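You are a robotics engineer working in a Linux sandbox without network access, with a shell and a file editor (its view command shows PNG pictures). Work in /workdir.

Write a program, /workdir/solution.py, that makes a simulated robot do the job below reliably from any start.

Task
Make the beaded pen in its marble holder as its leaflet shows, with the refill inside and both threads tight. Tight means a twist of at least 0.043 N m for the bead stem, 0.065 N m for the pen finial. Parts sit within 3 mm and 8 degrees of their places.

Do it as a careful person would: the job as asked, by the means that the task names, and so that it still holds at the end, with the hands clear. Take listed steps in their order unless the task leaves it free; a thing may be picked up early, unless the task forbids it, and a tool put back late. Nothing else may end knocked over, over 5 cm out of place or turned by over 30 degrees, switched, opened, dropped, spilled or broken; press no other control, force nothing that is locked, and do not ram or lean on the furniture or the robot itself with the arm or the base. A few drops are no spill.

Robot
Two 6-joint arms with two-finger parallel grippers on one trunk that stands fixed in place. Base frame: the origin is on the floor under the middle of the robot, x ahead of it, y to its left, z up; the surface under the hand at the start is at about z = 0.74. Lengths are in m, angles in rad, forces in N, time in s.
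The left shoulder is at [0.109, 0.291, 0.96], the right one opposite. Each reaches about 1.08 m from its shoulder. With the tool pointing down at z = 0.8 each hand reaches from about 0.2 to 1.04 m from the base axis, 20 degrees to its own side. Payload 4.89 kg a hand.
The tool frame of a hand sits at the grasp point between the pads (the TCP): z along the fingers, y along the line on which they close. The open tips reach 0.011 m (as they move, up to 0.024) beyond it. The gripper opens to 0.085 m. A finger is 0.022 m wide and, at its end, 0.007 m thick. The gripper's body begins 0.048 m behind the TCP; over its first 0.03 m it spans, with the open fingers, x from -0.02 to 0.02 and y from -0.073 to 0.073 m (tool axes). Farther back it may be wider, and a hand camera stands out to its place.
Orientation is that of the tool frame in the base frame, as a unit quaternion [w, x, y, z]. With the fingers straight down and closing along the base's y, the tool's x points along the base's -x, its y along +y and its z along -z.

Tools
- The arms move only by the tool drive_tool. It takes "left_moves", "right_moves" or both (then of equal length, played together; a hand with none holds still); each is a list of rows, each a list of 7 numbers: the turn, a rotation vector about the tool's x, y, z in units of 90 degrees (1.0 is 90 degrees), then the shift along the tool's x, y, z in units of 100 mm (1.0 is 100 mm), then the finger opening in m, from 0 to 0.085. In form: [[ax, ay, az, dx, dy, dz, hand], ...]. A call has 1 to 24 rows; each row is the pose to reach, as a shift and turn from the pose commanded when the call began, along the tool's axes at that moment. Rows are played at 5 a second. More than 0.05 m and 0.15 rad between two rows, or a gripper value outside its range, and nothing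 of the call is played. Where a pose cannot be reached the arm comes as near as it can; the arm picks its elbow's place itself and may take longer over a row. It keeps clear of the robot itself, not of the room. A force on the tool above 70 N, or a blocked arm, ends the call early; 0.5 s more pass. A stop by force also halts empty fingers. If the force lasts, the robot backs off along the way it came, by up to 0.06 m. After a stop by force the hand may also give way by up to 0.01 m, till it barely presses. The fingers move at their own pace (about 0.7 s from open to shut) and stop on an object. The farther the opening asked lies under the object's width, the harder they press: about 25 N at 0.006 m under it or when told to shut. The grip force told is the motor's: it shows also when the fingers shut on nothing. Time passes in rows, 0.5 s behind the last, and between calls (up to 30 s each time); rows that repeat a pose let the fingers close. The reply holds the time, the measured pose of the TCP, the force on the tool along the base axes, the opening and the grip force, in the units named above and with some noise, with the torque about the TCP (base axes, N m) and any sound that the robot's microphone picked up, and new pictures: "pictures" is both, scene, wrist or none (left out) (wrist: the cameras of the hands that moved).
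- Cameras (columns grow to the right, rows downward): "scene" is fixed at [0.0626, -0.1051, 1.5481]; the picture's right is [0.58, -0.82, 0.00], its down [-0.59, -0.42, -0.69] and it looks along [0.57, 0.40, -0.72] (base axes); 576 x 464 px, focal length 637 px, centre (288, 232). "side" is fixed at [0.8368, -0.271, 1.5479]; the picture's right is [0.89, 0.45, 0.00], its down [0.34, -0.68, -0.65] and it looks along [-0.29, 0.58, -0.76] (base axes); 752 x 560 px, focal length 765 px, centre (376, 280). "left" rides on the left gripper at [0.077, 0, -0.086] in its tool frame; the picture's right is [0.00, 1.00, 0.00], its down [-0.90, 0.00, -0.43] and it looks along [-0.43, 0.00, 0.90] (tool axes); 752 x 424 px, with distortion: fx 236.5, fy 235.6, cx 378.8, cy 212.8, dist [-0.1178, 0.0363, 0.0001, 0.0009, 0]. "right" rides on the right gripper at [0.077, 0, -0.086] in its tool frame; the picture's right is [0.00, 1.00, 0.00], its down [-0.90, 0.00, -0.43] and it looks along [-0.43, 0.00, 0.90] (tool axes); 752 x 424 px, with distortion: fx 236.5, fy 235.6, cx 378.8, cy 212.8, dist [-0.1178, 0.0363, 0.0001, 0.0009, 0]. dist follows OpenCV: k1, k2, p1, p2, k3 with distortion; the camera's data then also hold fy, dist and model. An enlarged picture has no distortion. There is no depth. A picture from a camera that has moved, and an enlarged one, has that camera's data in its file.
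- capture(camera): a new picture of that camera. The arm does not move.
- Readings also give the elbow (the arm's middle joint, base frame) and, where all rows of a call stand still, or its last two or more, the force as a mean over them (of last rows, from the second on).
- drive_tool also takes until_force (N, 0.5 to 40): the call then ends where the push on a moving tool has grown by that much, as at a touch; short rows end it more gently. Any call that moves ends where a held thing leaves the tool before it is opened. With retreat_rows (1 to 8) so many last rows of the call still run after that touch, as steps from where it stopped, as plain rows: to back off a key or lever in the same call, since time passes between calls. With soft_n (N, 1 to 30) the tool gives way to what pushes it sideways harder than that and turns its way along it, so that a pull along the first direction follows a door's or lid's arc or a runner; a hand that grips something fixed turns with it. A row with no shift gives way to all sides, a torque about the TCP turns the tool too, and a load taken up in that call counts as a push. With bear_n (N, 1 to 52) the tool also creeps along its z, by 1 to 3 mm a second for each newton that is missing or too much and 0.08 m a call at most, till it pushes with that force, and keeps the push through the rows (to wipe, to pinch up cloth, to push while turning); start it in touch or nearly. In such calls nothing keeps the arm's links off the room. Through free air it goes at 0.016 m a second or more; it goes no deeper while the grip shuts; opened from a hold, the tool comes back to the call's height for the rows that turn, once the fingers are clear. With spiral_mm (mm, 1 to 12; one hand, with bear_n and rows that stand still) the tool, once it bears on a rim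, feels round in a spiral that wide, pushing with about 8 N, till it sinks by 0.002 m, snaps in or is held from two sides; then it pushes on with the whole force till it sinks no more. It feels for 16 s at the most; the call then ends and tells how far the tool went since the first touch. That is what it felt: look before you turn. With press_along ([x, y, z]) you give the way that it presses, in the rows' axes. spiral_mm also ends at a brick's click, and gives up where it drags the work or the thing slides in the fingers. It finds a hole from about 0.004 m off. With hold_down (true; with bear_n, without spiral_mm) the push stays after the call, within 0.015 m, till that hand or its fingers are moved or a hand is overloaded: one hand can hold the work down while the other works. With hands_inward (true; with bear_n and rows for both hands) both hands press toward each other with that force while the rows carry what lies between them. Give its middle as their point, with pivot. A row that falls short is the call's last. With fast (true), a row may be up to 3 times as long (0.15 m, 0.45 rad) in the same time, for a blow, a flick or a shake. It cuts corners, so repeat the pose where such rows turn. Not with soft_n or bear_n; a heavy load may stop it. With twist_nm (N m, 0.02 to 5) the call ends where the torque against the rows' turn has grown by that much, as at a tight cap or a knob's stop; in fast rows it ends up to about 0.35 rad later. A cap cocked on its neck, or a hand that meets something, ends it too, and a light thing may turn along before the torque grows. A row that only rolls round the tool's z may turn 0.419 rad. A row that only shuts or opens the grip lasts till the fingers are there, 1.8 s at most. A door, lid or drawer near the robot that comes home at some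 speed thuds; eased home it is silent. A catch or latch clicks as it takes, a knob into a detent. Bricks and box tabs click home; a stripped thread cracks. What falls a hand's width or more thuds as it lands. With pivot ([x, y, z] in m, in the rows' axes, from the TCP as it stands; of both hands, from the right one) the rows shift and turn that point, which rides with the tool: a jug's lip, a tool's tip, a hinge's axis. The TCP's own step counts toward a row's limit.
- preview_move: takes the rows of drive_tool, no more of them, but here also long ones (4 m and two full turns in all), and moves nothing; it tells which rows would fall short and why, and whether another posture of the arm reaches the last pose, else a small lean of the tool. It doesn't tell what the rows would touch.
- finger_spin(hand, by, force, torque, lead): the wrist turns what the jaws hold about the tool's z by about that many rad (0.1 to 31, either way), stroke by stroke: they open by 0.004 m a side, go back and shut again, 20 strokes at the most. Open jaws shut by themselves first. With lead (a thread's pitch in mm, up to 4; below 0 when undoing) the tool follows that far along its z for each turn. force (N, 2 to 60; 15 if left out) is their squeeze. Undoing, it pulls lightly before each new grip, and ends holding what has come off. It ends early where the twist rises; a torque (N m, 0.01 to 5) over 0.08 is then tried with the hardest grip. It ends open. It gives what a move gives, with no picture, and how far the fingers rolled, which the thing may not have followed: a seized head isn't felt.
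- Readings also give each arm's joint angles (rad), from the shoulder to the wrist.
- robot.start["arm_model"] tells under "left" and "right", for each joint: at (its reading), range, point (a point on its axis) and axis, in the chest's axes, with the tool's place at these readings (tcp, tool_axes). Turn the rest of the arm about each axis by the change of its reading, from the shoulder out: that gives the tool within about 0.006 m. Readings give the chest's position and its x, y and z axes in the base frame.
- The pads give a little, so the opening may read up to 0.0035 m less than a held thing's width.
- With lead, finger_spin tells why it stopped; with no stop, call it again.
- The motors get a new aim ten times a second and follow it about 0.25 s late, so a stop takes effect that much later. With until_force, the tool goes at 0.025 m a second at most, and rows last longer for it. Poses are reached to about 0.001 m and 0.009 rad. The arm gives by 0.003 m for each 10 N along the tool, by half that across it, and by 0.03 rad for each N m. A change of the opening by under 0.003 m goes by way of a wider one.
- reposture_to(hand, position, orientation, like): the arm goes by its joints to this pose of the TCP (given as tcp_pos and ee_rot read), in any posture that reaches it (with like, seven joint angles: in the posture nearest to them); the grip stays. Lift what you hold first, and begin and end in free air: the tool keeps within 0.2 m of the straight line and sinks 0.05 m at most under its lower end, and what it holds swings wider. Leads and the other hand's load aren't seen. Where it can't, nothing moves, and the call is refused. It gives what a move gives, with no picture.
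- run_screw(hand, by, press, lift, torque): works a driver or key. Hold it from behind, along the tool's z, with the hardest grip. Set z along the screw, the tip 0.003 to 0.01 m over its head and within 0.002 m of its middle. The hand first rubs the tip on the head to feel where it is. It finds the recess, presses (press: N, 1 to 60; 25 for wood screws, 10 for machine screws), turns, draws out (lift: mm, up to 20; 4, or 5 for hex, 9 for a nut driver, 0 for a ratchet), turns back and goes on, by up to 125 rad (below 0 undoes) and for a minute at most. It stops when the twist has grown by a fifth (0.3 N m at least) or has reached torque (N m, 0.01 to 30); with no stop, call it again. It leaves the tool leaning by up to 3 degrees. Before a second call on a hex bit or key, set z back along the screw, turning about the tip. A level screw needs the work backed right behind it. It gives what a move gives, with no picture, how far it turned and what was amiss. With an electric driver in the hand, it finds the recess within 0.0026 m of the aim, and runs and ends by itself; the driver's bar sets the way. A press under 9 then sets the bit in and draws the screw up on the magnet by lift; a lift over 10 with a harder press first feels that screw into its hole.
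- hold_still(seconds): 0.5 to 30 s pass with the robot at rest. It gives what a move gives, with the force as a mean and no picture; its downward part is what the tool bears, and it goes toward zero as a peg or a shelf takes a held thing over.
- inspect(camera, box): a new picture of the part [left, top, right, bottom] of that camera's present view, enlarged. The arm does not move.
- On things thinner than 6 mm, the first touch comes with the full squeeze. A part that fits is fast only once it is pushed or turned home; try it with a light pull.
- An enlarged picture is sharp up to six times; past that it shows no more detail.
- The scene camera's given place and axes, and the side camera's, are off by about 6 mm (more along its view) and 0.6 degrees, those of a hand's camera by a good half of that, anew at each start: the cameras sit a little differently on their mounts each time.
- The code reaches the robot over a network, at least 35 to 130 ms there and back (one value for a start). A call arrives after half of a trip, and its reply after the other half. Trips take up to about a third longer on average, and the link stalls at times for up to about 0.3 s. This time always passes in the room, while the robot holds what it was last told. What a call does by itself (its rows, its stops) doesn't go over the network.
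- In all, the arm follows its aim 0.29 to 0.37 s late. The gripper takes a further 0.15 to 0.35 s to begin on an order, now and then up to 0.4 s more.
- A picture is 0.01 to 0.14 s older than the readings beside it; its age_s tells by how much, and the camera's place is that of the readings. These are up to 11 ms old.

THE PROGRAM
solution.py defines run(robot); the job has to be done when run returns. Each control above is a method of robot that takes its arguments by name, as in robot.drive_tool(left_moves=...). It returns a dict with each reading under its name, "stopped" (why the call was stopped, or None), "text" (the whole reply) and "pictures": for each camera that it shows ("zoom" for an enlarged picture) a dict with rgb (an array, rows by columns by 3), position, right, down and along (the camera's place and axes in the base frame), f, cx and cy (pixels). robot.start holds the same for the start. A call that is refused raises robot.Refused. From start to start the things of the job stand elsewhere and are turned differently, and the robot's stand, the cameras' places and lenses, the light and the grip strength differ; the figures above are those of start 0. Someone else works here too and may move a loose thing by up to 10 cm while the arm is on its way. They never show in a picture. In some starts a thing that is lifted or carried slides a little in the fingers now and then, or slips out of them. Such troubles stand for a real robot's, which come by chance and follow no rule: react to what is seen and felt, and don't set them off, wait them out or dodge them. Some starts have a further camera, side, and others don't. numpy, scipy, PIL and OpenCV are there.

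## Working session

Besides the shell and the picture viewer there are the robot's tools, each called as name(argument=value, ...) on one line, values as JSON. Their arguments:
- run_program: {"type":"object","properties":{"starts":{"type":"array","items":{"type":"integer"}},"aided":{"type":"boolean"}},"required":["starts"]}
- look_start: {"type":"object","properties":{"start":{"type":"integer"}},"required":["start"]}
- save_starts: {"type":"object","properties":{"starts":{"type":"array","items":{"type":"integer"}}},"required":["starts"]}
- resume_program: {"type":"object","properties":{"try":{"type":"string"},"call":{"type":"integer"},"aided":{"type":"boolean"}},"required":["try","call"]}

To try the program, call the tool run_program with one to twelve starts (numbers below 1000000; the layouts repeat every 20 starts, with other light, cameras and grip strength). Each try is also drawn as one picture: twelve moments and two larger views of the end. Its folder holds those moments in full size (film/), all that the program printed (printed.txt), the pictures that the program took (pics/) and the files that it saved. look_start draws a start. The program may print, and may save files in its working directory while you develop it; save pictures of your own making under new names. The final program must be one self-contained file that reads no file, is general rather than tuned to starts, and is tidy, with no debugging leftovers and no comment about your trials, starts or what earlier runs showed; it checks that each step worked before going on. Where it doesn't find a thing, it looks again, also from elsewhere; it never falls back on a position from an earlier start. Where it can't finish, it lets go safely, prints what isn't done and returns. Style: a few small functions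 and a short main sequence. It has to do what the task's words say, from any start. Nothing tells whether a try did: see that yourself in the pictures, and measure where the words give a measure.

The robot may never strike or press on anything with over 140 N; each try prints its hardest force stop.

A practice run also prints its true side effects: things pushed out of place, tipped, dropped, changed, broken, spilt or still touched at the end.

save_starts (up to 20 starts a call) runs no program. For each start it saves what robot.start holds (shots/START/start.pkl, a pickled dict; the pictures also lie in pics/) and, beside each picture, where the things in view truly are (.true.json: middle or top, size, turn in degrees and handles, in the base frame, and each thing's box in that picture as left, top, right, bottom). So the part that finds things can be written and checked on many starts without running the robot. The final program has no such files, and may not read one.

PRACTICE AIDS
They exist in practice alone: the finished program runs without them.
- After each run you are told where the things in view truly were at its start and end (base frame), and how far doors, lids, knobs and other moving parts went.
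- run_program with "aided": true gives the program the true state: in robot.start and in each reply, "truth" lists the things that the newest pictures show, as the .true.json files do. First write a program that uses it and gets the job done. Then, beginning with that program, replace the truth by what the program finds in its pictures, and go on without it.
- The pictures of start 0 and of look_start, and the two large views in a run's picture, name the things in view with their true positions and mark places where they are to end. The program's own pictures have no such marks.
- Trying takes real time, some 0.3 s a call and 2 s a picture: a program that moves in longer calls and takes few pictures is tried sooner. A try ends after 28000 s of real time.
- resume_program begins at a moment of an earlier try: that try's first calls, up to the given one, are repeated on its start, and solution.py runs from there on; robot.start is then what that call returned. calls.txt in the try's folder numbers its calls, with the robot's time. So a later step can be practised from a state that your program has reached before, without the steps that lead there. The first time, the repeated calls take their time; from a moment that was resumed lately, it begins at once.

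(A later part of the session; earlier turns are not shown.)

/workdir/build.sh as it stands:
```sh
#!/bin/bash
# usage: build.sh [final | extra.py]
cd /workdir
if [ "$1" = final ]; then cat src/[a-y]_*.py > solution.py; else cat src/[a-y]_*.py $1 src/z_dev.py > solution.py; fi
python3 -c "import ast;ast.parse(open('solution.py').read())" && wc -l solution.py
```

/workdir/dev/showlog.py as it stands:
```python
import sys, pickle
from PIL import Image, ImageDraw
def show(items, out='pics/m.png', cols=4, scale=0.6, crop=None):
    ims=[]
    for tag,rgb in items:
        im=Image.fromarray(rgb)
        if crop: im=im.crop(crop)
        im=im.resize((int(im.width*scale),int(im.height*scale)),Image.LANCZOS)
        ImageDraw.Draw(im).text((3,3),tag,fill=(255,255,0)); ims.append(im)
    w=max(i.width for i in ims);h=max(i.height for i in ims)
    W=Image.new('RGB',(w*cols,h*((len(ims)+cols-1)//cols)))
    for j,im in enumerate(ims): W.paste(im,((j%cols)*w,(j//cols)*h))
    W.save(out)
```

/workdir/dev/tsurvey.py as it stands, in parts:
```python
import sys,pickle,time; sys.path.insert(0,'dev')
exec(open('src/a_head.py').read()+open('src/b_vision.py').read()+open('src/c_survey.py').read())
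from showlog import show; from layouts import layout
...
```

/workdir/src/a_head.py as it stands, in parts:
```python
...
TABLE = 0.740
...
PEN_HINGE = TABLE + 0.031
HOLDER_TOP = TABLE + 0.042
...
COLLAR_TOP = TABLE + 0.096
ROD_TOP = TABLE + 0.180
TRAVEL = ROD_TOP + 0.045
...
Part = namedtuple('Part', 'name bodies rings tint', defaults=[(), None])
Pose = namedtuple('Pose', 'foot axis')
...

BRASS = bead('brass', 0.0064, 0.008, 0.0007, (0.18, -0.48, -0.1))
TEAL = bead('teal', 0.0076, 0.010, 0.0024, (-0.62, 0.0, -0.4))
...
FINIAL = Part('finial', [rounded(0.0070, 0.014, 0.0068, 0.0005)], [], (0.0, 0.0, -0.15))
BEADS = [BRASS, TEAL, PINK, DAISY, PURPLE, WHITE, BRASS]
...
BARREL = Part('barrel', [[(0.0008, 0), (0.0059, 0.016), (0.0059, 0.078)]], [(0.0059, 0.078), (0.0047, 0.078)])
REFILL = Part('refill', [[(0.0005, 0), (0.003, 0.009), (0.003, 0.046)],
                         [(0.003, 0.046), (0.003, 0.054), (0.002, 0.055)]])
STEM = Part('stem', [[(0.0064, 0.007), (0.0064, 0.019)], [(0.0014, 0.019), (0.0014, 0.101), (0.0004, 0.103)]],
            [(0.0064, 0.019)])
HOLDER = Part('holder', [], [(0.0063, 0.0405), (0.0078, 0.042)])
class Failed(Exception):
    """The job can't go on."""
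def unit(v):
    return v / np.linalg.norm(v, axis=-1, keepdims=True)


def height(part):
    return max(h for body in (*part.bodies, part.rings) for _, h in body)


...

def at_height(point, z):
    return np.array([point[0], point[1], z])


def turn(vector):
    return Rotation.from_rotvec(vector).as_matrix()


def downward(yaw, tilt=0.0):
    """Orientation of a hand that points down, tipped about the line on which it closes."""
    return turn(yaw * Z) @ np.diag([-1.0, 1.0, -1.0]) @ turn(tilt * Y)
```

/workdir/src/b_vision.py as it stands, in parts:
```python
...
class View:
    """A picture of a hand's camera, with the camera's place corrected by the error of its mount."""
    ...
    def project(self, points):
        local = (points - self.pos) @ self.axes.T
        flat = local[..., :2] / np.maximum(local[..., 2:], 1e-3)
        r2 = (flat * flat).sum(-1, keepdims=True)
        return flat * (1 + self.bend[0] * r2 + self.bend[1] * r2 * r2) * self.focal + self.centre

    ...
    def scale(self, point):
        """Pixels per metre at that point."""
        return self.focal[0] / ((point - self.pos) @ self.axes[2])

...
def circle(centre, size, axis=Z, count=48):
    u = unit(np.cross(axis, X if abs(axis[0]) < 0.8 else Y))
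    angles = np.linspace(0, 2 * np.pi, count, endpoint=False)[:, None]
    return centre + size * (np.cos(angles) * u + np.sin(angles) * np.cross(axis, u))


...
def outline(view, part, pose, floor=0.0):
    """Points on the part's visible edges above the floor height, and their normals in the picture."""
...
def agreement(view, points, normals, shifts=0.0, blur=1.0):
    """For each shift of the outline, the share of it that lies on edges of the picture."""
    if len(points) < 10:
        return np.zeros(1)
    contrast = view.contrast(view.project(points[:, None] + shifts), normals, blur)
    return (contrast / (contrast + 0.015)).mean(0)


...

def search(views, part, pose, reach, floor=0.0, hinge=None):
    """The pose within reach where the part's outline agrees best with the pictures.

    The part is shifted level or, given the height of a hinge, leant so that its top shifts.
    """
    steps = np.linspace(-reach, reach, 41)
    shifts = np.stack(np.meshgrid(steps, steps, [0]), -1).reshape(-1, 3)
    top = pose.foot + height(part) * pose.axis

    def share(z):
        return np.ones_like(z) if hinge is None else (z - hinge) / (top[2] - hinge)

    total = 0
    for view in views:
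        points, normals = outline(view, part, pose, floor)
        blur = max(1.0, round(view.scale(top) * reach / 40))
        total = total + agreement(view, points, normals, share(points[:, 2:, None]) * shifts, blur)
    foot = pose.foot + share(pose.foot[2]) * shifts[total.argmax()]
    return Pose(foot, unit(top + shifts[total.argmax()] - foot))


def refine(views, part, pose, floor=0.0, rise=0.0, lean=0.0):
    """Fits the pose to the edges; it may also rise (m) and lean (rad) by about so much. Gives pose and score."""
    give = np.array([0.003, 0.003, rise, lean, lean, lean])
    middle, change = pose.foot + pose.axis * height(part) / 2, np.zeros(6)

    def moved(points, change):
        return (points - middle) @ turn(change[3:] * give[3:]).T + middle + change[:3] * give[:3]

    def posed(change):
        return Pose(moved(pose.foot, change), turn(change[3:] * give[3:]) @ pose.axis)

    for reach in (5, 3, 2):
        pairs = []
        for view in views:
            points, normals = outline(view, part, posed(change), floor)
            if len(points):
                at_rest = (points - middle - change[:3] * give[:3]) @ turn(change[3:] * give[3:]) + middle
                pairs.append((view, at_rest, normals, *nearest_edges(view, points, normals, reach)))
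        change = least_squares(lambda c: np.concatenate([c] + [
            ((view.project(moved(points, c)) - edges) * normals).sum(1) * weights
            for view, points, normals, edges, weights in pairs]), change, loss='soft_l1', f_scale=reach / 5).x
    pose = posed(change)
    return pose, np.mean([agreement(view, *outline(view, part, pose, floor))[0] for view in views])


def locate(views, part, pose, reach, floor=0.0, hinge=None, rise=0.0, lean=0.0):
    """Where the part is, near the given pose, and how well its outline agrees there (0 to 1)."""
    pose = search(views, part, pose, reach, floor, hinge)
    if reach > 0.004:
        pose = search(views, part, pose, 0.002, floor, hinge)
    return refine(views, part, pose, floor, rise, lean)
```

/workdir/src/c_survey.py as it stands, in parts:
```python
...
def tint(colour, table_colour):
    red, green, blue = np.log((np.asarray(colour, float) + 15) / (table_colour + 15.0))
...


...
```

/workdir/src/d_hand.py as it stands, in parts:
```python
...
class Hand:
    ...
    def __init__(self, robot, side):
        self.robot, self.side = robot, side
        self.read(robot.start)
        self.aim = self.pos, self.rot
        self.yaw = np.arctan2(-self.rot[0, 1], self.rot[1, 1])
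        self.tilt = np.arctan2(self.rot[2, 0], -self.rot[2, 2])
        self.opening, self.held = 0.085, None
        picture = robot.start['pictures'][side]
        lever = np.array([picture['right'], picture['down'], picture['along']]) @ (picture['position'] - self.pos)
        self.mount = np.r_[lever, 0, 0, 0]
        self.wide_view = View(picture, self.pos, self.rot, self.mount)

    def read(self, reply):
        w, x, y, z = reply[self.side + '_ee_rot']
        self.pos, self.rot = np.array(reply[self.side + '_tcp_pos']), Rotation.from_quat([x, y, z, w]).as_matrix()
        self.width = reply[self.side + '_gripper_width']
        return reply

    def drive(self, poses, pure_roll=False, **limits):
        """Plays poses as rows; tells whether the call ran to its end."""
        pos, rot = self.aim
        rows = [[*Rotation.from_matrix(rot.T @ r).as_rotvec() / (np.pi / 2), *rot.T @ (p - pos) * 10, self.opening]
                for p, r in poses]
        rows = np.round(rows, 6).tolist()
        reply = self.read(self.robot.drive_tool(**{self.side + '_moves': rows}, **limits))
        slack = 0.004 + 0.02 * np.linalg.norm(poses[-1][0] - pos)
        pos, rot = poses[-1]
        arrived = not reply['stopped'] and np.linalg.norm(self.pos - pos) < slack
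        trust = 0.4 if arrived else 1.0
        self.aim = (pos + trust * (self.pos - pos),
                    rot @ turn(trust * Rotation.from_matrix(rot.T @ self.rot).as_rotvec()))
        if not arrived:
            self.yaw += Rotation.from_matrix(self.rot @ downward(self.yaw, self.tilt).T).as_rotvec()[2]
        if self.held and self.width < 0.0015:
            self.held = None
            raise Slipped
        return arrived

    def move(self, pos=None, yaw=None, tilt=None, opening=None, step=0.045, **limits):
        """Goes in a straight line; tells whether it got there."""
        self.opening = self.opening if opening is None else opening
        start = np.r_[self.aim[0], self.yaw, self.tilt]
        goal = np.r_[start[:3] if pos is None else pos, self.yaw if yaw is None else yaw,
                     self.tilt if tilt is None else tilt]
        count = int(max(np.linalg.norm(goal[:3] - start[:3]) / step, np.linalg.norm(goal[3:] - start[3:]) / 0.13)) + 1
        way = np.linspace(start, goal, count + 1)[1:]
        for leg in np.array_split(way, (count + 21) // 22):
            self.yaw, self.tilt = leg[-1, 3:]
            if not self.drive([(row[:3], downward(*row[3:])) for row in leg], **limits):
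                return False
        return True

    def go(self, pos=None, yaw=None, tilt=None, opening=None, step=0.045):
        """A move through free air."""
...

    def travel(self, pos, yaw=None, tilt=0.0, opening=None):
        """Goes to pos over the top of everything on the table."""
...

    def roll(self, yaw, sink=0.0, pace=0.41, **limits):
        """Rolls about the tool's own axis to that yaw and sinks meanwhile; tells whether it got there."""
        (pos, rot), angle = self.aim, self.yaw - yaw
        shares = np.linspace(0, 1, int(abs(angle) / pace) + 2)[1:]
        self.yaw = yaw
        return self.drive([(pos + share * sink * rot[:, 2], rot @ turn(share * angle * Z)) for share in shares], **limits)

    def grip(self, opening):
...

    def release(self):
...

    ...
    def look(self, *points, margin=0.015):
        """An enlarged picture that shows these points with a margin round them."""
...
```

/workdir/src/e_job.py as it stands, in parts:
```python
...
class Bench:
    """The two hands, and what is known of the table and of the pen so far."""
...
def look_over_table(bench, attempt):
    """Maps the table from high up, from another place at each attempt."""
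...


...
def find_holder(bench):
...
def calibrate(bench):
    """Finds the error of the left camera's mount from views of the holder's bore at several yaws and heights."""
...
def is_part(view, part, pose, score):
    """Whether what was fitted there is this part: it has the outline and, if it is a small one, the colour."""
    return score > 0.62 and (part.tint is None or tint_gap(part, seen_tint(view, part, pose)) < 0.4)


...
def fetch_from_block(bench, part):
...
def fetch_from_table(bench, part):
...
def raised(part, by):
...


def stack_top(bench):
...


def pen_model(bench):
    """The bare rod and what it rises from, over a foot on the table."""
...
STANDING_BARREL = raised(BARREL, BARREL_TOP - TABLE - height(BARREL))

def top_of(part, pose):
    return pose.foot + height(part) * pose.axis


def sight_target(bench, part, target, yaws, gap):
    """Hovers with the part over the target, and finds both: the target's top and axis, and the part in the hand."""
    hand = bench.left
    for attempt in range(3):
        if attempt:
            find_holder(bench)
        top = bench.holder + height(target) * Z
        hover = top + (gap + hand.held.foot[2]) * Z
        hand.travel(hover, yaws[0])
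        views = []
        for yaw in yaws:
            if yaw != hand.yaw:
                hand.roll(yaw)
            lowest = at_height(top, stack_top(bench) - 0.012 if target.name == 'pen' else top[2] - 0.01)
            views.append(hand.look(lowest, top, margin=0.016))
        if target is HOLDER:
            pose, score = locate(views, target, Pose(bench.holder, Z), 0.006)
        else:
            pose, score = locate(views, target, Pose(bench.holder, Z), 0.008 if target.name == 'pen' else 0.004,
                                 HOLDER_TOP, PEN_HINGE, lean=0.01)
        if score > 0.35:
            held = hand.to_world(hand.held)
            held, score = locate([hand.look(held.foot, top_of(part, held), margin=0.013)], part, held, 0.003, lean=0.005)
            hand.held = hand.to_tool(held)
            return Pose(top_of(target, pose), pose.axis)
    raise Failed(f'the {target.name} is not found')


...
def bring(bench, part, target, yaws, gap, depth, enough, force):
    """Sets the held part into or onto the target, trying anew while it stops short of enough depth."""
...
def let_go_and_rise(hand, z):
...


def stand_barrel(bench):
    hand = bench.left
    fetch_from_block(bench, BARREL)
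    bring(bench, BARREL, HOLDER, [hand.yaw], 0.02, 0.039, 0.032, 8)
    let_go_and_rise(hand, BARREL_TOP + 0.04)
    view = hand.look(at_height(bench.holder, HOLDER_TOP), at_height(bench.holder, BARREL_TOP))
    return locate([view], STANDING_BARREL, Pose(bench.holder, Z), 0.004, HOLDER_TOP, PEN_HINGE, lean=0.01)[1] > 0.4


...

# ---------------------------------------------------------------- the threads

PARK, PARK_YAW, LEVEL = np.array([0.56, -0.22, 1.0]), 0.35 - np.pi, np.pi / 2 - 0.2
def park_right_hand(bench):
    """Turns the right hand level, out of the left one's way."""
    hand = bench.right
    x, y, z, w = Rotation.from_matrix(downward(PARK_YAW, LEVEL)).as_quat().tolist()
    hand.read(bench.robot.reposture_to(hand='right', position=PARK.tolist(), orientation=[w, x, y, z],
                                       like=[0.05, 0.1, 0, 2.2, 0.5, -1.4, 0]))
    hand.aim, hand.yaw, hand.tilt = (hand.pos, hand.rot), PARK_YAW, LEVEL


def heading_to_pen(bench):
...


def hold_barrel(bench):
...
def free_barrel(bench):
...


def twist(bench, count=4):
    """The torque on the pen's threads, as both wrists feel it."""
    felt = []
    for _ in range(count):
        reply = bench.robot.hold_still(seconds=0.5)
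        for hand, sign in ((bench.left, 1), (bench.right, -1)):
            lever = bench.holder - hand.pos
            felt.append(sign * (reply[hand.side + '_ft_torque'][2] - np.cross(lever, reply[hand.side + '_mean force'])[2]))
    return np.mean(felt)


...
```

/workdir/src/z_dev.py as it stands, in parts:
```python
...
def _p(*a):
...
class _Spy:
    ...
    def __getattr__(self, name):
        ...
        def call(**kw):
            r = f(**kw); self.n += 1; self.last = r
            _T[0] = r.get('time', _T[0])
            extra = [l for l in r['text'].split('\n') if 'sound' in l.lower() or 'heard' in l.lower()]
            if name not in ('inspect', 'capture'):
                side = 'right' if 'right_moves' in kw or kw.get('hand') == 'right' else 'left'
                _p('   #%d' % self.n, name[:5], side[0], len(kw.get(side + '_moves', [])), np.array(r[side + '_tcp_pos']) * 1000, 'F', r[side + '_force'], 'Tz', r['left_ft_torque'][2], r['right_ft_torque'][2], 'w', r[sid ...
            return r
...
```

```bash
cd /workdir && awk '$1>215' runs/013_start0/trace.txt | grep -v "#" | cut -c1-190 | sed 's/foot \[[^]]*\]//' | grep -v "<take\|<thread"; tail -12 runs/013_start0/trace.txt | grep "#" | cut -c1-170
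```

```text
 221.8 FIT 23 pic [27, 28] pen score 0.74 moved [-0.5 -0.1  0. ]  top [635.4 230.2 920. ] lean 0.3 truth [0.635, 0.23, 0.869] 0 [0.817, 0.92]
 221.8 FIT 24 pic [29] brass bead score 0.89 moved [-0. -0. -0.]  top [635.9 229.3 947.6] lean 0.3 truth [0.636, 0.229, 0.944] 0 [0.94, 0.948]
 230.2 <lower_into -> 0.066
 232.9 FIT 25 pic [30] pen score 0.82 moved [-1.2  0.   0. ]  top [635.8 230.7 920. ] lean 0.6 truth [0.635, 0.231, 0.869] 0 [0.817, 0.92]
 235.6 FIT 26 pic [31] teal bead score 0.93 moved [-0.1  0.9  0. ]  top [720.5 248.1 750. ] lean 0.0 truth [0.721, 0.248, 0.745] 0 [0.74, 0.75]
 235.6 <seen_tint teal bead -> [-0.7165, -0.0155, -0.2922]
 237.4 FIT 27 pic [32] teal bead score 0.92 moved [0.6 0.2 0. ]  top [721.2 248.3 750. ] lean 0.0 truth [0.721, 0.248, 0.745] 0 [0.74, 0.75]
 237.4 <seen_tint teal bead -> [-0.6141, -0.0248, -0.283]
 247.5 FIT 28 pic [33, 34] pen score 0.76 moved [-1.3 -0.6  0. ]  top [635.6 230.9 920. ] lean 0.8 truth [0.635, 0.231, 0.869] 0 [0.817, 0.92]
 247.5 FIT 29 pic [35] teal bead score 0.85 moved [ 0.2 -0.   0. ]  top [634.2 229.3 948.1] lean 0.5 truth [0.634, 0.23, 0.943] 0 [0.938, 0.948]
 255.9 <lower_into -> 0.0678
 258.5 FIT 30 pic [36] pen score 0.74 moved [-0.1 -1.3  0. ]  top [635.2 230.7 920. ] lean 0.7 truth [0.635, 0.231, 0.869] 0 [0.817, 0.92]
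 261.5 FIT 31 pic [37] pink bead score 0.88 moved [0.2 2.7 0. ]  top [598.9  34.  752. ] lean 0.0 truth [0.599, 0.034, 0.746] 0 [0.74, 0.752]
 261.5 <seen_tint pink bead -> [0.8393, 0.5173, -0.1668]
 263.4 FIT 32 pic [38] pink bead score 0.87 moved [ 0.1 -0.   0. ]  top [599.   33.9 752. ] lean 0.0 truth [0.599, 0.034, 0.746] 0 [0.74, 0.752]
 263.4 <seen_tint pink bead -> [0.813, 0.498, -0.1658]
 273.1 FIT 33 pic [39, 40] pen score 0.79 moved [-0.6 -1.   0. ]  top [635.8 230.6 920. ] lean 0.7 truth [0.635, 0.231, 0.869] 0 [0.817, 0.92]
 273.1 FIT 34 pic [41] pink bead score 0.84 moved [-0.7  0.2  0. ]  top [635.3 229.  952.9] lean 1.0 truth [0.636, 0.229, 0.947] 0 [0.941, 0.953]
 280.4 <lower_into -> 0.0652
 283.0 FIT 35 pic [42] pen score 0.83 moved [ 0.6 -1.  -0. ]  top [636.3 230.1 920. ] lean 0.4 truth [0.636, 0.23, 0.869] 0 [0.817, 0.92]
 286.7 FIT 36 pic [43] daisy bead score 0.89 moved [-0.  2.  0.]  top [718.7  92.2 756. ] lean 0.0 truth [0.718, 0.092, 0.748] 0 [0.74, 0.756]
 286.7 <seen_tint daisy bead -> [-0.0272, 0.0504, -1.0008]
 288.6 FIT 37 pic [44] daisy bead score 0.79 moved [-0.1  0.1  0. ]  top [718.5  92.3 756. ] lean 0.0 truth [0.718, 0.092, 0.748] 0 [0.74, 0.756]
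 288.6 <seen_tint daisy bead -> [-0.0149, 0.0746, -0.9999]
 298.1 FIT 38 pic [45, 46] pen score 0.77 moved [ 0.8 -0.6  0. ]  top [635.8 230.3 920. ] lean 0.4 truth [0.636, 0.23, 0.869] 0 [0.817, 0.92]
 298.1 FIT 39 pic [47] daisy bead score 0.84 moved [ 0.5 -0.1  0. ]  top [636.9 230.8 955.2] lean 0.5 truth [0.637, 0.231, 0.947] 0 [0.939, 0.955]
 304.2 <lower_into -> 0.053
 307.5 FIT 40 pic [48] pen score 0.80 moved [ 2.1 -1.1  0. ]  top [634.9 230.6 920. ] lean 1.0 truth [0.635, 0.231, 0.869] 0 [0.817, 0.92]
 309.4 FIT 41 pic [49] purple bead score 0.89 moved [-0.3 -1.1  0. ]  top [668.4 126.2 752. ] lean 0.0 truth [0.668, 0.126, 0.746] 0 [0.74, 0.752]
 309.4 <seen_tint purple bead -> [0.2324, 0.7493, -0.2566]
 311.3 FIT 42 pic [50] purple bead score 0.89 moved [-0.2 -0.1  0. ]  top [668.1 126.1 752. ] lean 0.0 truth [0.668, 0.126, 0.746] 0 [0.74, 0.752]
 311.3 <seen_tint purple bead -> [0.2025, 0.6808, -0.4321]
 320.8 FIT 43 pic [51, 52] pen score 0.78 moved [ 1.9 -0.8  0. ]  top [634.7 230.7 920. ] lean 0.9 truth [0.635, 0.231, 0.869] 0 [0.817, 0.92]
 320.8 FIT 44 pic [53] purple bead score 0.86 moved [0.  0.1 0. ]  top [634.7 231.1 951. ] lean 0.2 truth [0.635, 0.231, 0.945] 0 [0.939, 0.951]
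 326.6 <lower_into -> 0.0377
 329.1 FIT 45 pic [54] pen score 0.82 moved [-2.7  1.4  0. ]  top [636. 231. 920.] lean 1.1 truth [0.635, 0.231, 0.869] 0 [0.817, 0.92]
 331.3 FIT 46 pic [55] white bead score 0.91 moved [0.5 0.9 0. ]  top [479.1 246.1 750. ] lean 0.0 truth [0.479, 0.246, 0.745] 0 [0.74, 0.75]
 331.3 <seen_tint white bead -> [-0.0096, -0.0252, 0.2649]
 333.1 FIT 47 pic [56] white bead score 0.89 moved [ 0.1 -0.1  0. ]  top [479.2 246.  750. ] lean 0.0 truth [0.479, 0.246, 0.745] 0 [0.74, 0.75]
 333.1 <seen_tint white bead -> [-0.0004, -0.016, 0.3185]
 343.6 FIT 48 pic [57, 58] pen score 0.79 moved [-3.5  3.   0. ]  top [636.  230.5 920. ] lean 1.6 truth [0.635, 0.231, 0.869] 0 [0.817, 0.92]
 343.6 FIT 49 pic [59] white bead score 0.81 moved [-0.1 -0.   0. ]  top [635.9 230.2 949.6] lean 0.9 truth [0.636, 0.23, 0.945] 0 [0.94, 0.95]
 349.1 <lower_into -> 0.0252
 351.5 FIT 50 pic [60] pen score 0.78 moved [-1.8  5.3  0. ]  top [638.2 230.3 919.9] lean 2.2 truth [0.637, 0.231, 0.869] 1 [0.817, 0.92]
 355.4 FIT 51 pic [61] brass bead score 0.93 moved [ 0.6 -2.4  0. ]  top [456.3 159.9 748. ] lean 0.0 truth [0.456, 0.16, 0.744] 0 [0.74, 0.748]
 355.4 <seen_tint brass bead -> [0.2311, -0.739, -0.5249]
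 357.3 FIT 52 pic [62] brass bead score 0.79 moved [-0.2  0.1  0. ]  top [456.1 159.9 748. ] lean 0.0 truth [0.456, 0.16, 0.744] 0 [0.74, 0.748]
 357.3 <seen_tint brass bead -> [0.2238, -0.7313, -0.5075]
 368.1 FIT 53 pic [63, 64] pen score 0.76 moved [-0.6  4.5  0. ]  top [637.8 230.7 919.9] lean 1.5 truth [0.637, 0.231, 0.869] 1 [0.817, 0.92]
 368.1 FIT 54 pic [65] brass bead score 0.83 moved [-0.2  0.2  0. ]  top [637.  228.6 947.7] lean 0.8 truth [0.637, 0.228, 0.943] 0 [0.939, 0.947]
 374.0 <lower_into -> 0.0153
 376.6 FIT 55 pic [66] pen score 0.88 moved [-0.5 -2.6  0. ]  top [636.4 230.6 920. ] lean 1.2 truth [0.636, 0.231, 0.869] 0 [0.817, 0.92]
 378.5 FIT 56 pic [67] finial score 0.52 moved [2.6 1.9 0. ]  top [544.3 268.1 754. ] lean 0.0 truth [0.541, 0.265, 0.747] 0 [0.74, 0.754]
 380.5 <look_over_table -> 
 385.1 FIT 57 pic [69] finial score 0.74 moved [-0.8 -1.6  0. ]  top [541.5 265.3 754. ] lean 0.0 truth [0.541, 0.265, 0.747] 0 [0.74, 0.754]
 385.1 <seen_tint finial -> [0.0112, -0.0174, -0.1575]
 387.0 FIT 58 pic [70] finial score 0.84 moved [-0.4  0.2  0. ]  top [541.2 265.5 754. ] lean 0.0 truth [0.541, 0.265, 0.747] 0 [0.74, 0.754]
 387.0 <seen_tint finial -> [-0.0049, -0.0093, 0.0045]
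 406.7 FIT 59 pic [71, 72] pen score 0.83 moved [ 6.9 -8.9  0.2]  top [636.1 231.  919.8] lean 3.7 truth [0.636, 0.231, 0.869] 0 [0.817, 0.92]
 406.7 FIT 60 pic [73] finial score 0.68 moved [-0.3 -0.1 -0. ]  top [634.7 230.4 953.6] lean 0.2 truth [0.636, 0.23, 0.947] 0 [0.94, 0.954]
 412.0 <lower_into -> 0.0022
 412.0 <screw_on_finial -> True
 412.0 mount [   0.5  -31.8 -112.2   -4.5   -5.1   -2.2] holder [0.6 0.2 0.7]
 404.1    #299 drive r 1 [628.6 222.8 805.9] F [-1.1, -0.2, -0.3] Tz -0.03 -0.01 w 0.0112 g 24.5 
 405.0    #300 drive l 1 [634.8 229.3 965. ] F [0.0, 0.0, -0.1] Tz 0.0 0.01 w 0.0132 g 25.3 
 406.7    #302 drive l 4 [635.5 230.  965.9] F [0.3, -0.4, -0.6] Tz 0.02 0.0 w 0.0132 g 24.9 
 408.9    #305 drive l 2 [637.3 231.4 949. ] F [0.0, 0.7, -0.1] Tz 0.01 -0.04 w 0.0132 g 25.0 
 409.8    #306 drive l 1 [637.3 231.5 949.2] F [0.4, 0.2, 0.5] Tz -0.01 0.0 w 0.0132 g 25.2 
 410.8    #307 drive l 1 [637.3 231.4 949.2] F [0.2, -0.1, 0.0] Tz 0.03 -0.02 w 0.0132 g 24.9 
 412.0    #308 drive l 3 [637.7 230.4 943.9] F [-0.4, -0.1, 1.1] Tz -0.02 0.01 w 0.0132 g 25.0 stopped in row 3 (left hand): the force on the tool changed by as much as w
```

```bash
cd /workdir && tail -2 runs/013_start0/calls.txt && cat > dev/x1.py <<'E'
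def _show(robot, tag=''):
    r = robot.inspect(camera='side', box=[370, 260, 470, 380])
    print(tag, [(t['name'][-6:], t['centre'][2], t.get('yaw'), t.get('tilt')) for t in r['truth'] if any(k in t['name'] for k in ('finial', 'stem', 'barrel'))])
def _main(robot):
    b = Bench(robot); b.holder = np.array([0.6352, 0.2299, 0.74]); h = b.left; h.opening = 0.0; b.right.opening = 0.0
    _show(robot, 'start')
    for stroke in range(10):
        if stroke:
            h.grip(0.022); h.roll(2.5); h.grip(0.0)
        done = h.roll(-2.5, sink=0.0006, twist_nm=0.06)
        r = robot.last
        _show(robot, '%d z %.4f F %s yaw %.2f %s' % (stroke, h.pos[2], r['left_force'], h.yaw, done))
        if not done:
            t = twist(b, 2); print('twist', t)
            if t > 0.03: break
    h.grip(0.022); h.roll(2.5); h.grip(0.0)
    for k in range(10):
        h.roll(h.yaw - (0.1 if k < 7 else 0.5), pace=0.05)
        _show(robot, 'twist %.3f yaw %.0f' % (twist(b, 2), np.degrees(h.yaw)))
E
./build.sh dev/x1.py
```

```text
307 410.8 s drive_tool
308 412.0 s drive_tool
907 solution.py
```

resume_program(try="runs/013_start0", call=308, aided=true)

```text
start 0: the program ran to its end; ended at 542 s after 99 calls; force stops 0; side effects: pn barrel is still touched; pn finial is still touched; picture: runs/014_start0/film.png
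truly, at the start (base frame, m): pen barrel middle [0.691, 0.394, 0.783], turned -74.0 degrees; ink refill middle [0.648, 0.382, 0.777], turned -74.0 degrees; brass spacer bead middle [0.622, 0.105, 0.744], turned 107.0 degrees; teal clay bead middle [0.721, 0.248, 0.745], turned 135.0 degrees; pink clay bead middle [0.599, 0.034, 0.746], turned 158.0 degrees; daisy clay bead middle [0.718, 0.092, 0.748], turned 82.0 degrees; purple clay bead middle [0.668, 0.126, 0.746], turned 6.0 degrees; white clay bead middle [0.479, 0.246, 0.745], turned 58.0 degrees; brass spacer bead middle [0.456, 0.16, 0.744], turned 58.0 degrees; bead stem middle [0.605, 0.369, 0.818], turned -74.0 degrees; pen finial middle [0.541, 0.265, 0.747], turned -136.0 degrees; earring box middle [0.525, -0.058, 0.749], turned -86.0 degrees; pink mailer left inner wall middle [0.543, -0.143, 0.741], turned to -0.0 degrees (shut 90.0, open 0.0); pendant box middle [0.635, -0.058, 0.749], turned -86.0 degrees; pink mailer left wall top middle [0.543, -0.174, 0.741], turned to -0.0 degrees (shut 90.0, open 0.0); pen parts block middle [0.648, 0.382, 0.757], turned -74.0 degrees
truly, at the end (base frame, m): pen barrel middle [0.636, 0.23, 0.785], turned -154.0 degrees; ink refill middle [0.636, 0.23, 0.786], turned -151.0 degrees; brass spacer bead middle [0.636, 0.231, 0.84], turned -65.0 degrees; teal clay bead middle [0.636, 0.231, 0.849], turned -152.0 degrees; pink clay bead middle [0.636, 0.231, 0.86], turned 3.0 degrees; daisy clay bead middle [0.636, 0.231, 0.874], turned -87.0 degrees; purple clay bead middle [0.636, 0.231, 0.888], turned 11.0 degrees; white clay bead middle [0.636, 0.231, 0.899], turned -101.0 degrees; brass spacer bead middle [0.636, 0.232, 0.908], turned -97.0 degrees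; bead stem middle [0.636, 0.231, 0.869], turned -16.0 degrees; pen finial middle [0.636, 0.232, 0.92], turned -74.0 degrees; marble pen holder middle [0.636, 0.23, 0.761], turned -90.0 degrees; pen parts block middle [0.648, 0.381, 0.757], turned -74.0 degrees; pen leaflet middle [0.916, 0.209, 0.873], turned -103.0 degrees; pendant box middle [0.635, -0.058, 0.749], turned -86.0 degrees; earring box middle [0.525, -0.058, 0.749], turned -86.0 degrees
truly, parts that move: pink mailer left inner wall turns from 90 (shut) to 0 (open) degrees: -0 at the start, -0 to -0 on the way, -0 at the end; pink mailer left wall top turns from 90 (shut) to 0 (open) degrees: -0 at the start, -0 to -0 on the way, -0 at the end; pink mailer left outer wall turns from 90 (shut) to 0 (open) degrees: -0 at the start, -0 to -0 on the way, -0 at the end; pink mailer left back ear turns from 90 (shut) to 0 (open) degrees: 0 at the start, 0 to 0 on the way, 0 at the end; pink mailer left front ear turns from 90 (shut) to 0 (open) degrees: -0 at the start, -0 to -0 on the way, -0 at the end
l', 0.925, 2.0, 1)]
0 z 0.9433 F [-0.7, -0.2, -0.7] yaw -2.50 True [('barrel', 0.785, -79.0, 1), ('d stem', 0.869, 60.0, 1), ('finial', 0.924, 82.0, 1)]
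1 z 0.9434 F [0.1, 1.0, 1.1] yaw -2.50 True [('barrel', 0.785, -79.0, 0), ('d stem', 0.869, 60.0, 0), ('finial', 0.924, 157.0, 0)]
2 z 0.9419 F [-0.5, 0.8, -0.3] yaw -2.50 True [('barrel', 0.785, -79.0, 0), ('d stem', 0.869, 60.0, 0), ('finial', 0.923, -130.0, 0)]
3 z 0.9415 F [-0.3, 1.0, -0.4] yaw -2.50 True [('barrel', 0.785, -79.0, 0), ('d stem', 0.869, 60.0, 0), ('finial', 0.922, -55.0, 0)]
4 z 0.9409 F [0.8, 0.8, 0.5] yaw -2.50 True [('barrel', 0.785, -79.0, 0), ('d stem', 0.869, 60.0, 0), ('finial', 0.922, 19.0, 0)]
5 z 0.9404 F [0.2, 0.7, -0.3] yaw -2.50 True [('barrel', 0.785, -79.0, 0), ('d stem', 0.869, 60.0, 0), ('finial', 0.921, 92.0, 0)]
6 z 0.9404 F [-0.9, -0.4, 3.1] yaw -2.50 True [('barrel', 0.785, -79.0, 1), ('d stem', 0.869, 60.0, 1), ('finial', 0.921, 170.0, 0)]
7 z 0.9395 F [-0.1, -0.3, 0.5] yaw -0.26 False [('barrel', 0.785, -78.0, 1), ('d stem', 0.869, 75.0, 0), ('finial', 0.921, 29.0, 1)]
twist -0.05664625
8 z 0.9395 F [0.6, 0.5, 0.0] yaw -3.99 False [('barrel', 0.785, -78.0, 1), ('d stem', 0.869, 80.0, 1), ('finial', 0.921, 31.0, 1)]
twist -0.027918249999999995
9 z 0.9396 F [-0.3, -0.8, 0.5] yaw -3.64 False [('barrel', 0.785, -79.0, 1), ('d stem', 0.869, 76.0, 1), ('finial', 0.921, 18.0, 1)]
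twist -0.040737499999999996
twist 0.067 yaw 138 [('barrel', 0.785, -79.0, 1), ('d stem', 0.869, 72.0, 1), ('finial', 0.921, 13.0, 1)]
twist 0.071 yaw 132 [('barrel', 0.785, -79.0, 1), ('d stem', 0.869, 66.0, 1), ('finial', 0.921, 8.0, 1)]
twist 0.030 yaw 126 [('barrel', 0.785, -79.0, 1), ('d stem', 0.869, 66.0, 1), ('finial', 0.92, 8.0, 1)]
twist 0.001 yaw 120 [('barrel', 0.785, -79.0, 1), ('d stem', 0.869, 67.0, 1), ('finial', 0.92, 8.0, 1)]
twist 0.063 yaw 115 [('barrel', 0.785, -79.0, 1), ('d stem', 0.869, 65.0, 1), ('finial', 0.92, 6.0, 1)]
twist 0.087 yaw 109 [('barrel', 0.785, -79.0, 1), ('d stem', 0.869, 60.0, 1), ('finial', 0.92, 1.0, 1)]
twist 0.167 yaw 103 [('barrel', 0.785, -81.0, 1), ('d stem', 0.869, 58.0, 1), ('finial', 0.92, -1.0, 1)]
twist 0.080 yaw 74 [('barrel', 0.785, -109.0, 1), ('d stem', 0.869, 29.0, 1), ('finial', 0.92, -29.0, 1)]
twist 0.071 yaw 46 [('barrel', 0.785, -137.0, 1), ('d stem', 0.869, 1.0, 1), ('finial', 0.92, -57.0, 1)]
twist 0.130 yaw 17 [('barrel', 0.785, -154.0, 1), ('d stem', 0.869, -16.0, 1), ('finial', 0.92, -74.0, 1)]
sim 542 s, real 699 s, 0 pictures
```

```bash
cd /workdir && python3 - <<'E'
p='src/b_vision.py'; s=open(p).read()
a=s.index('def search('); b=s.index('def refine(')
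s=s[:a]+'''def search(views, part, pose, reach, floor=0.0, hinge=None):
    """The pose within reach where the part's outline agrees best with the pictures.

    The part is shifted level or, given the height of a hinge, leant so that its top shifts.
    """
    top = top_of(part, pose)
    steps = np.linspace(-reach, reach, 2 * min(int(reach * views[0].scale(top) / 2) + 1, 45) + 1)
    shifts = np.stack(np.meshgrid(steps, steps, [0]), -1).reshape(-1, 3)

    def share(z):
        return np.ones_like(z) if hinge is None else (z - hinge) / (top[2] - hinge)

    total = 0
    for view in views:
        points, normals = outline(view, part, pose, floor)
        total = total + agreement(view, points, normals, share(points[:, 2:, None]) * shifts, 1.5)
    foot = pose.foot + share(pose.foot[2]) * shifts[total.argmax()]
    return Pose(foot, unit(top + shifts[total.argmax()] - foot))


'''+s[b:]
s=s.replace('''    pose = search(views, part, pose, reach, floor, hinge)
    if reach > 0.004:
        pose = search(views, part, pose, 0.002, floor, hinge)
    return refine(views, part, pose, floor, rise, lean)''','''    return refine(views, part, search(views, part, pose, reach, floor, hinge), floor, rise, lean)''')
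s=s.replace("for reach in (5, 3, 2):","for reach in (3, 2):")
open(p,'w').write(s)
p='src/a_head.py'; s=open(p).read()
s=s.replace("def at_height(","def top_of(part, pose):\n    return pose.foot + height(part) * pose.axis\n\n\ndef at_height(").replace("(0.18, -0.48, -0.1)","(0.2, -0.58, -0.2)")
open(p,'w').write(s)
p='src/e_job.py'; s=open(p).read()
s=s.replace("def top_of(part, pose):\n    return pose.foot + height(part) * pose.axis\n\n\n","")
open(p,'w').write(s)
E
cat > dev/logs.py <<'E'
import sys,pickle,time; sys.path.insert(0,'/workdir/dev')
exec(''.join(open('/workdir/src/'+f).read() for f in sorted(__import__('os').listdir('/workdir/src')) if f.endswith('.py') and f[0]<'z'))
from showlog import show
np.set_printoptions(precision=2,suppress=True,linewidth=190)
class Log:
    def __init__(self,run):
        import glob
        self.dir=glob.glob(f'/workdir/runs/{run}*')[0]
        d=pickle.load(open(self.dir+'/log.pkl','rb')); self.pics,self.fits=d['pics'],d['fits']
    def view(self,n):
        l=self.pics[n]; p=dict(l['pic']); p['rgb']=cv2.imdecode(p['rgb'],1); v=View(p,l['pos'],l['rot'],l['mount']); v.truth=l['truth']; return v
    def refit(self,k,**kw):
        f=self.fits[k]; return locate([self.view(n) for n in f['views']],Part(*f['part']),Pose(*f['guess']),f['reach'],*f['a'],**{**f['k'],**kw})
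    def drawn(self,k,pose=None,i=-1):
        f=self.fits[k]; v=self.view(f['views'][i])
        return ('%d %s %.2f'%(k,f['part'][0],f['score']),draw(v,Part(*f['part']),pose or Pose(*f['out']),f['a'][0] if f['a'] else 0))
def draw(v,part,pose,floor=0,img=None):
    img=v.rgb.copy() if img is None else img
    for p in v.project(outline(v,part,pose,floor)[0]): cv2.circle(img,tuple(np.round(p).astype(int).tolist()),1,(0,255,0),-1)
    return img
E
cat > /tmp/s.py <<'E'
import sys; sys.path.insert(0,'dev')
from logs import *
L=Log('013')
for k,f in enumerate(L.fits):
    t=time.time(); p,s=L.refit(k); P=Part(*f['part']); d=(top_of(P,p)-top_of(P,Pose(*f['out'])))*1000
    if np.linalg.norm(d)>0.25 or abs(s-f['score'])>.03: print(k,P.name,'%.2f %.2f'%(f['score'],s),d,'%.1fs'%(time.time()-t))
d=[]
for l in L.pics:
    p=l['pic']; G=np.array([p['right'],p['down'],p['along']]); d.append(l['rot']@[.077,0,-.086]+l['pos']-p['position'])
d=np.array(d)*1000; print(d.mean(0),d.std(0),np.abs(d-d.mean(0)).max(0))
show([L.drawn(k) for k in (9,14,17,18,23,38,56,59,60)]+[('refill',L.view(17).rgb)],cols=5,scale=1,crop=(230,0,522,424))
E
python3 /tmp/s.py
```

```text
18 stem 0.70 0.71 [ 0.48  0.43 -0.  ] 0.1s
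56 finial 0.52 0.69 [-3.02 -2.97  0.  ] 0.2s
59 pen 0.83 0.79 [ 0.15 -0.16  0.08] 1.2s
60 finial 0.68 0.75 [ 0.06  0.5  -0.01] 0.1s
[-0.59 -0.23 -0.22] [0.21 0.2  0.18] [0.53 0.58 0.45]
```

View /workdir/pics/m.png

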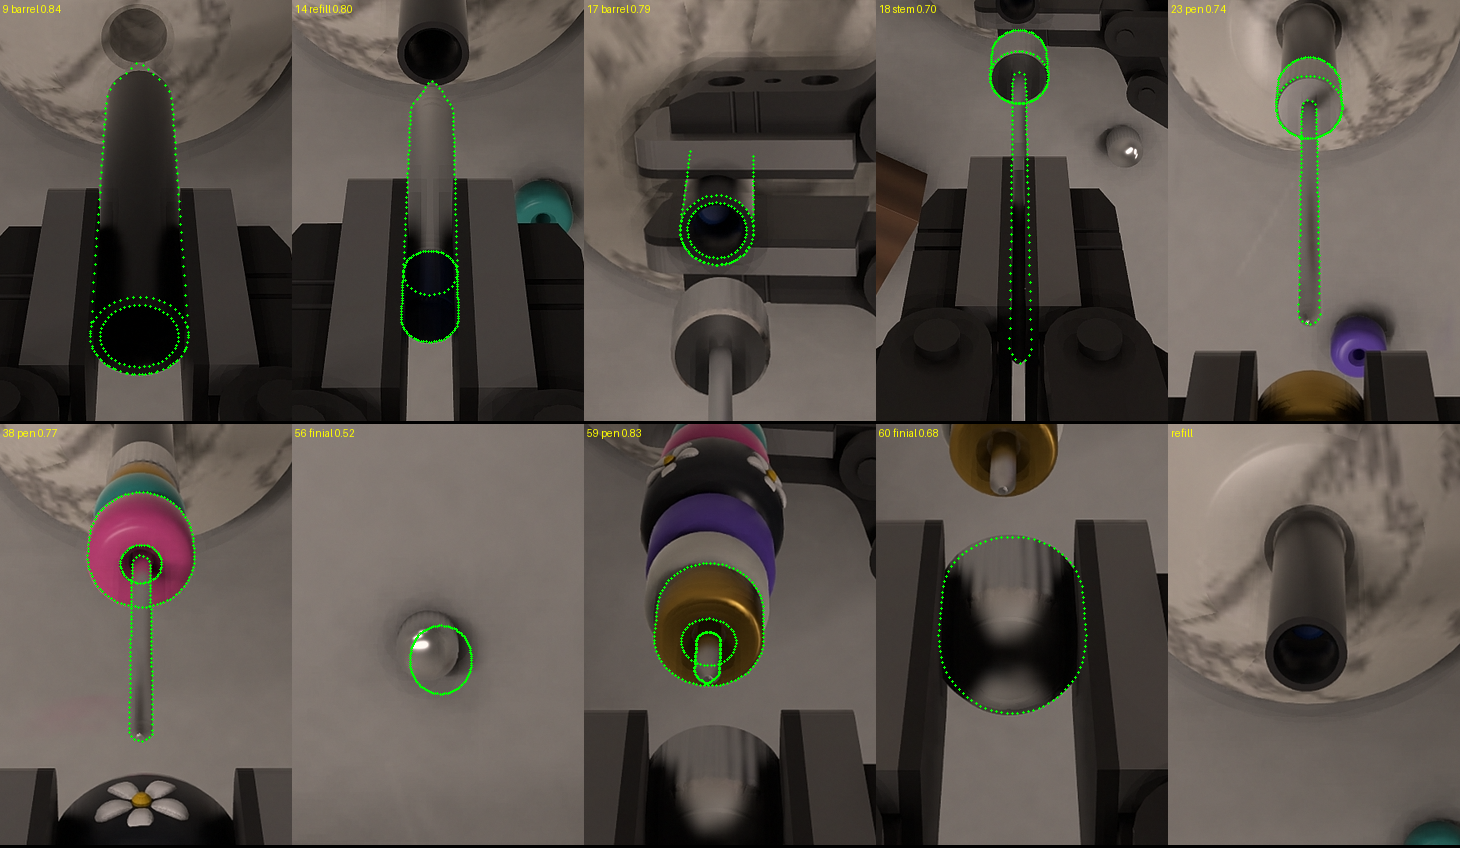

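```bash
cd /workdir && python3 - <<'E'
p='src/d_hand.py'; s=open(p).read()
s=s.replace("""        self.read(robot.start)
        self.aim = self.pos, self.rot
        self.yaw = np.arctan2(-self.rot[0, 1], self.rot[1, 1])
        self.tilt = np.arctan2(self.rot[2, 0], -self.rot[2, 2])
""","""        self.read(robot.start)
        self.aim_here()
""")
s=s.replace("""        self.width = reply[self.side + '_gripper_width']
        return reply
""","""        self.width, self.reply = reply[self.side + '_gripper_width'], reply

    def aim_here(self):
        self.aim = self.pos, self.rot
        self.yaw = np.arctan2(-self.rot[0, 1], self.rot[1, 1])
        self.tilt = np.arctan2(self.rot[2, 0], -self.rot[2, 2])
""")
a=s.index("    def drive("); b=s.index("    def move(")
s=s[:a]+'''    def drive(self, poses, **limits):
        """Plays poses as rows; tells whether the hand got to the last."""
        (pos, rot), (goal_pos, goal_rot), width = self.aim, poses[-1], self.width
        rows = [[*Rotation.from_matrix(rot.T @ r).as_rotvec() / (np.pi / 2), *rot.T @ (p - pos) * 10, self.opening]
                for p, r in poses]
        self.read(self.robot.drive_tool(**{self.side + '_moves': np.round(rows, 6).tolist()}, **limits))
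        slack = 0.004 + 0.02 * np.linalg.norm(goal_pos - pos)
        arrived = not self.reply['stopped'] and np.linalg.norm(self.pos - goal_pos) < slack
        if arrived:
            twisted = Rotation.from_matrix(goal_rot.T @ self.rot).as_rotvec()
            self.aim = goal_pos + 0.4 * (self.pos - goal_pos), goal_rot @ turn(0.4 * twisted)
        else:
            self.aim_here()
        if self.held and self.width < max(0.0012, width - 0.004):
            self.held = None
            raise Slipped
        return arrived

'''+s[b:]
s=s.replace("def roll(self, yaw, sink=0.0, pace=0.41, **limits):","def roll(self, yaw, sink=0.0):").replace("sinks meanwhile; tells whether it got there.","sinks meanwhile.").replace("abs(angle) / pace","abs(angle) / 0.41").replace("        return self.drive([(pos + share * sink * rot[:, 2], rot @ turn(share * angle * Z)) for share in shares], **limits)","        self.drive([(pos + share * sink * rot[:, 2], rot @ turn(share * angle * Z)) for share in shares])")
open(p,'w').write(s)

p='src/e_job.py'; s=open(p).read()
s=s.replace("return score > 0.62 and (part.tint","return score > 0.55 and (part.tint")
s=s.replace("            return Pose(top_of(target, pose), pose.axis)\n","""            top = top_of(target, pose)
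            return Pose(top, Z if target is HOLDER else unit(top - at_height(bench.holder, PEN_HINGE)))
""")
a=s.index("def stand_barrel"); b=s.index("# ---------------------------------------------------------------- the threads")
s=s[:a]+'''def shows_on_pen(bench, part):
    """Whether the part is seen where it belongs in the standing pen."""
    top = bench.holder + height(part) * Z
    view = bench.left.look(top, at_height(top, max(HOLDER_TOP, TABLE + min(h for _, h in part.bodies[0]))), margin=0.016)
    return locate([view], part, Pose(bench.holder, Z), 0.007, HOLDER_TOP, PEN_HINGE, lean=0.01)[1] > 0.62


def stand_barrel(bench):
    hand = bench.left
    fetch_from_block(bench, BARREL)
    bring(bench, BARREL, HOLDER, [hand.yaw], 0.02, 0.039, 0.032, 8)
    let_go_and_rise(hand, TRAVEL)
    return shows_on_pen(bench, STANDING_BARREL)


def drop_in_refill(bench):
    hand = bench.left
    fetch_from_block(bench, REFILL)
    mouth = bring(bench, REFILL, STANDING_BARREL, [hand.yaw], 0.02, hand.held.foot[2] - 0.026, 0.025, 3)
    let_go_and_rise(hand, TRAVEL)
    hand.go(hand.aim[0] - 0.045 * hand.rot[:, 0])
    inside = np.stack([circle(mouth.foot - 0.01 * Z, size) for size in (0.001, 0.002, 0.003, 0.004)])
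    colours = hand.look(mouth.foot).colours(inside).reshape(-1, 3)
    return np.mean([tint(colour, bench.survey.table_colour) @ [-1, 1, 0] > 0.3 for colour in colours]) > 0.1


def thread_bead(bench, part):
    hand = bench.left
    fetch_from_table(bench, part)
    first, seat = np.clip(hand.yaw, -1.3, 1.3), stack_top(bench)
    depth = min(ROD_TOP - seat - 0.001, hand.held.foot[2] + 0.042)
    bring(bench, part, pen_model(bench), [first, first - np.copysign(1.4, first)], 0.019, depth, 0.007, 3)
    let_go_and_rise(hand, TRAVEL)
    if not shows_on_pen(bench, raised(part, seat - TABLE)):
        return False
    bench.stack.append(part)
    return True


'''+s[b:]
s=s.replace("    hand.aim, hand.yaw, hand.tilt = (hand.pos, hand.rot), PARK_YAW, LEVEL\n","    hand.aim_here()\n")
a=s.index("def twist(")
s=s[:a]+'''def twist(bench):
    """The torque on the pen's threads, as both wrists felt it at the left hand's last call."""
    reply = bench.left.reply
    left, right = (reply[hand.side + '_ft_torque'][2] - np.cross(bench.holder - hand.pos, reply[hand.side + '_force'])[2]
                   for hand in (bench.left, bench.right))
    return (left - right) / 2


def run_down(hand, turns, pitch, squeeze):
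    """Spins what is between the fingers down its thread, stroke by stroke, and ends with the fingers open."""
    width, hand.held = hand.width, None
    for stroke in range(int(np.ceil(turns * 2 * np.pi / 5))):
        if stroke:
            hand.roll(2.5)
        hand.grip(max(0.0, width - squeeze))
        hand.roll(-2.5, sink=pitch * 5 / (2 * np.pi))
        hand.grip(width + 0.008)


def tighten(bench, point, goal):
    """Grips and turns about the upright through point, in small steps, until the twist holds at the goal."""
    hand = bench.left
    hand.grip(0.0)
    lever = hand.aim[1].T @ (point - hand.aim[0])
    for _ in range(15):
        yaw = hand.yaw - 0.09
        hand.move(point - downward(yaw, hand.tilt) @ lever, yaw)
        felt = [twist(bench)]
        while len(felt) < 3 and np.mean(felt) > goal - 0.01 * (3 - len(felt)):
            hand.grip(0.0)
            felt.append(twist(bench))
        if np.mean(felt) > goal:
            return True
    return False


def screw_in_stem(bench):
    hand = bench.left
    fetch_from_block(bench, STEM)
    hand.go(at_height(hand.aim[0], TRAVEL))
    hold_barrel(bench)
    mouth = bring(bench, STEM, STANDING_BARREL, [heading_to_pen(bench) + 1.5], 0.025, 0.006, 0.002, 3)
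    run_down(hand, 3.9, 0.0008, 0.006)
    collar = at_height(mouth.foot, COLLAR_TOP - 0.0055)
    yaw = heading_to_pen(bench) - 1.2
    grip = collar - 0.017 * downward(yaw, -0.5)[:, 2]
    hand.travel(grip + 0.03 * Z, yaw, -0.5, opening=0.024)
    hand.move(grip, step=0.008, until_force=3)
    hand.go(grip)
    tight = tighten(bench, collar, 0.075)
    hand.grip(0.024)
    hand.go(at_height(hand.aim[0], TRAVEL), step=0.03)
    free_barrel(bench)
    return tight


def screw_on_finial(bench):
    hand = bench.left
    fetch_from_table(bench, FINIAL)
    hand.travel(at_height(bench.holder, TRAVEL), 1.0)
    hold_barrel(bench)
    mouth = bring(bench, FINIAL, pen_model(bench), [1.0, 2.4], 0.019, 0.006, 0.001, 3)
    run_down(hand, 7.1, 0.00065, 0.003)
    hand.roll(0.0)
    tight = tighten(bench, at_height(mouth.foot, ROD_TOP), 0.095)
    let_go_and_rise(hand, TRAVEL + 0.01)
    free_barrel(bench)
    return shows_on_pen(bench, raised(FINIAL, 0.1735)) and tight


def do(step, bench, *parts):
    for _ in range(3):
        try:
            if step(bench, *parts):
                return
        except Slipped:
            bench.left.release()
        look_over_table(bench, 0)
    raise Failed(step.__name__)


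def run(robot):
    bench = Bench(robot)
    try:
        park_right_hand(bench)
        for _ in range(3):
            find_holder(bench)
            if calibrate(bench):
                break
        look_over_table(bench, 0)
        do(stand_barrel, bench)
        do(drop_in_refill, bench)
        do(screw_in_stem, bench)
        for part in BEADS:
            do(thread_bead, bench, part)
        do(screw_on_finial, bench)
        print('Done.')
    except Failed as error:
        print('Not done:', error)
'''
open(p,'w').write(s)
p='src/z_dev.py'; s=open(p).read()
s=s.replace("'twist', ","'twist', 'tighten', ").replace("[:110]","[:60]")
s=s.replace("            extra = [","            if r['stopped'] and 'as was asked' not in r['stopped']: _p('STOP', r['stopped'], '|', r['text'][-300:].replace('\\n', ' ; '))\n            extra = [")
open(p,'w').write(s)
E
./build.sh; python3 -c "import solution"
```

```text
918 solution.py
```

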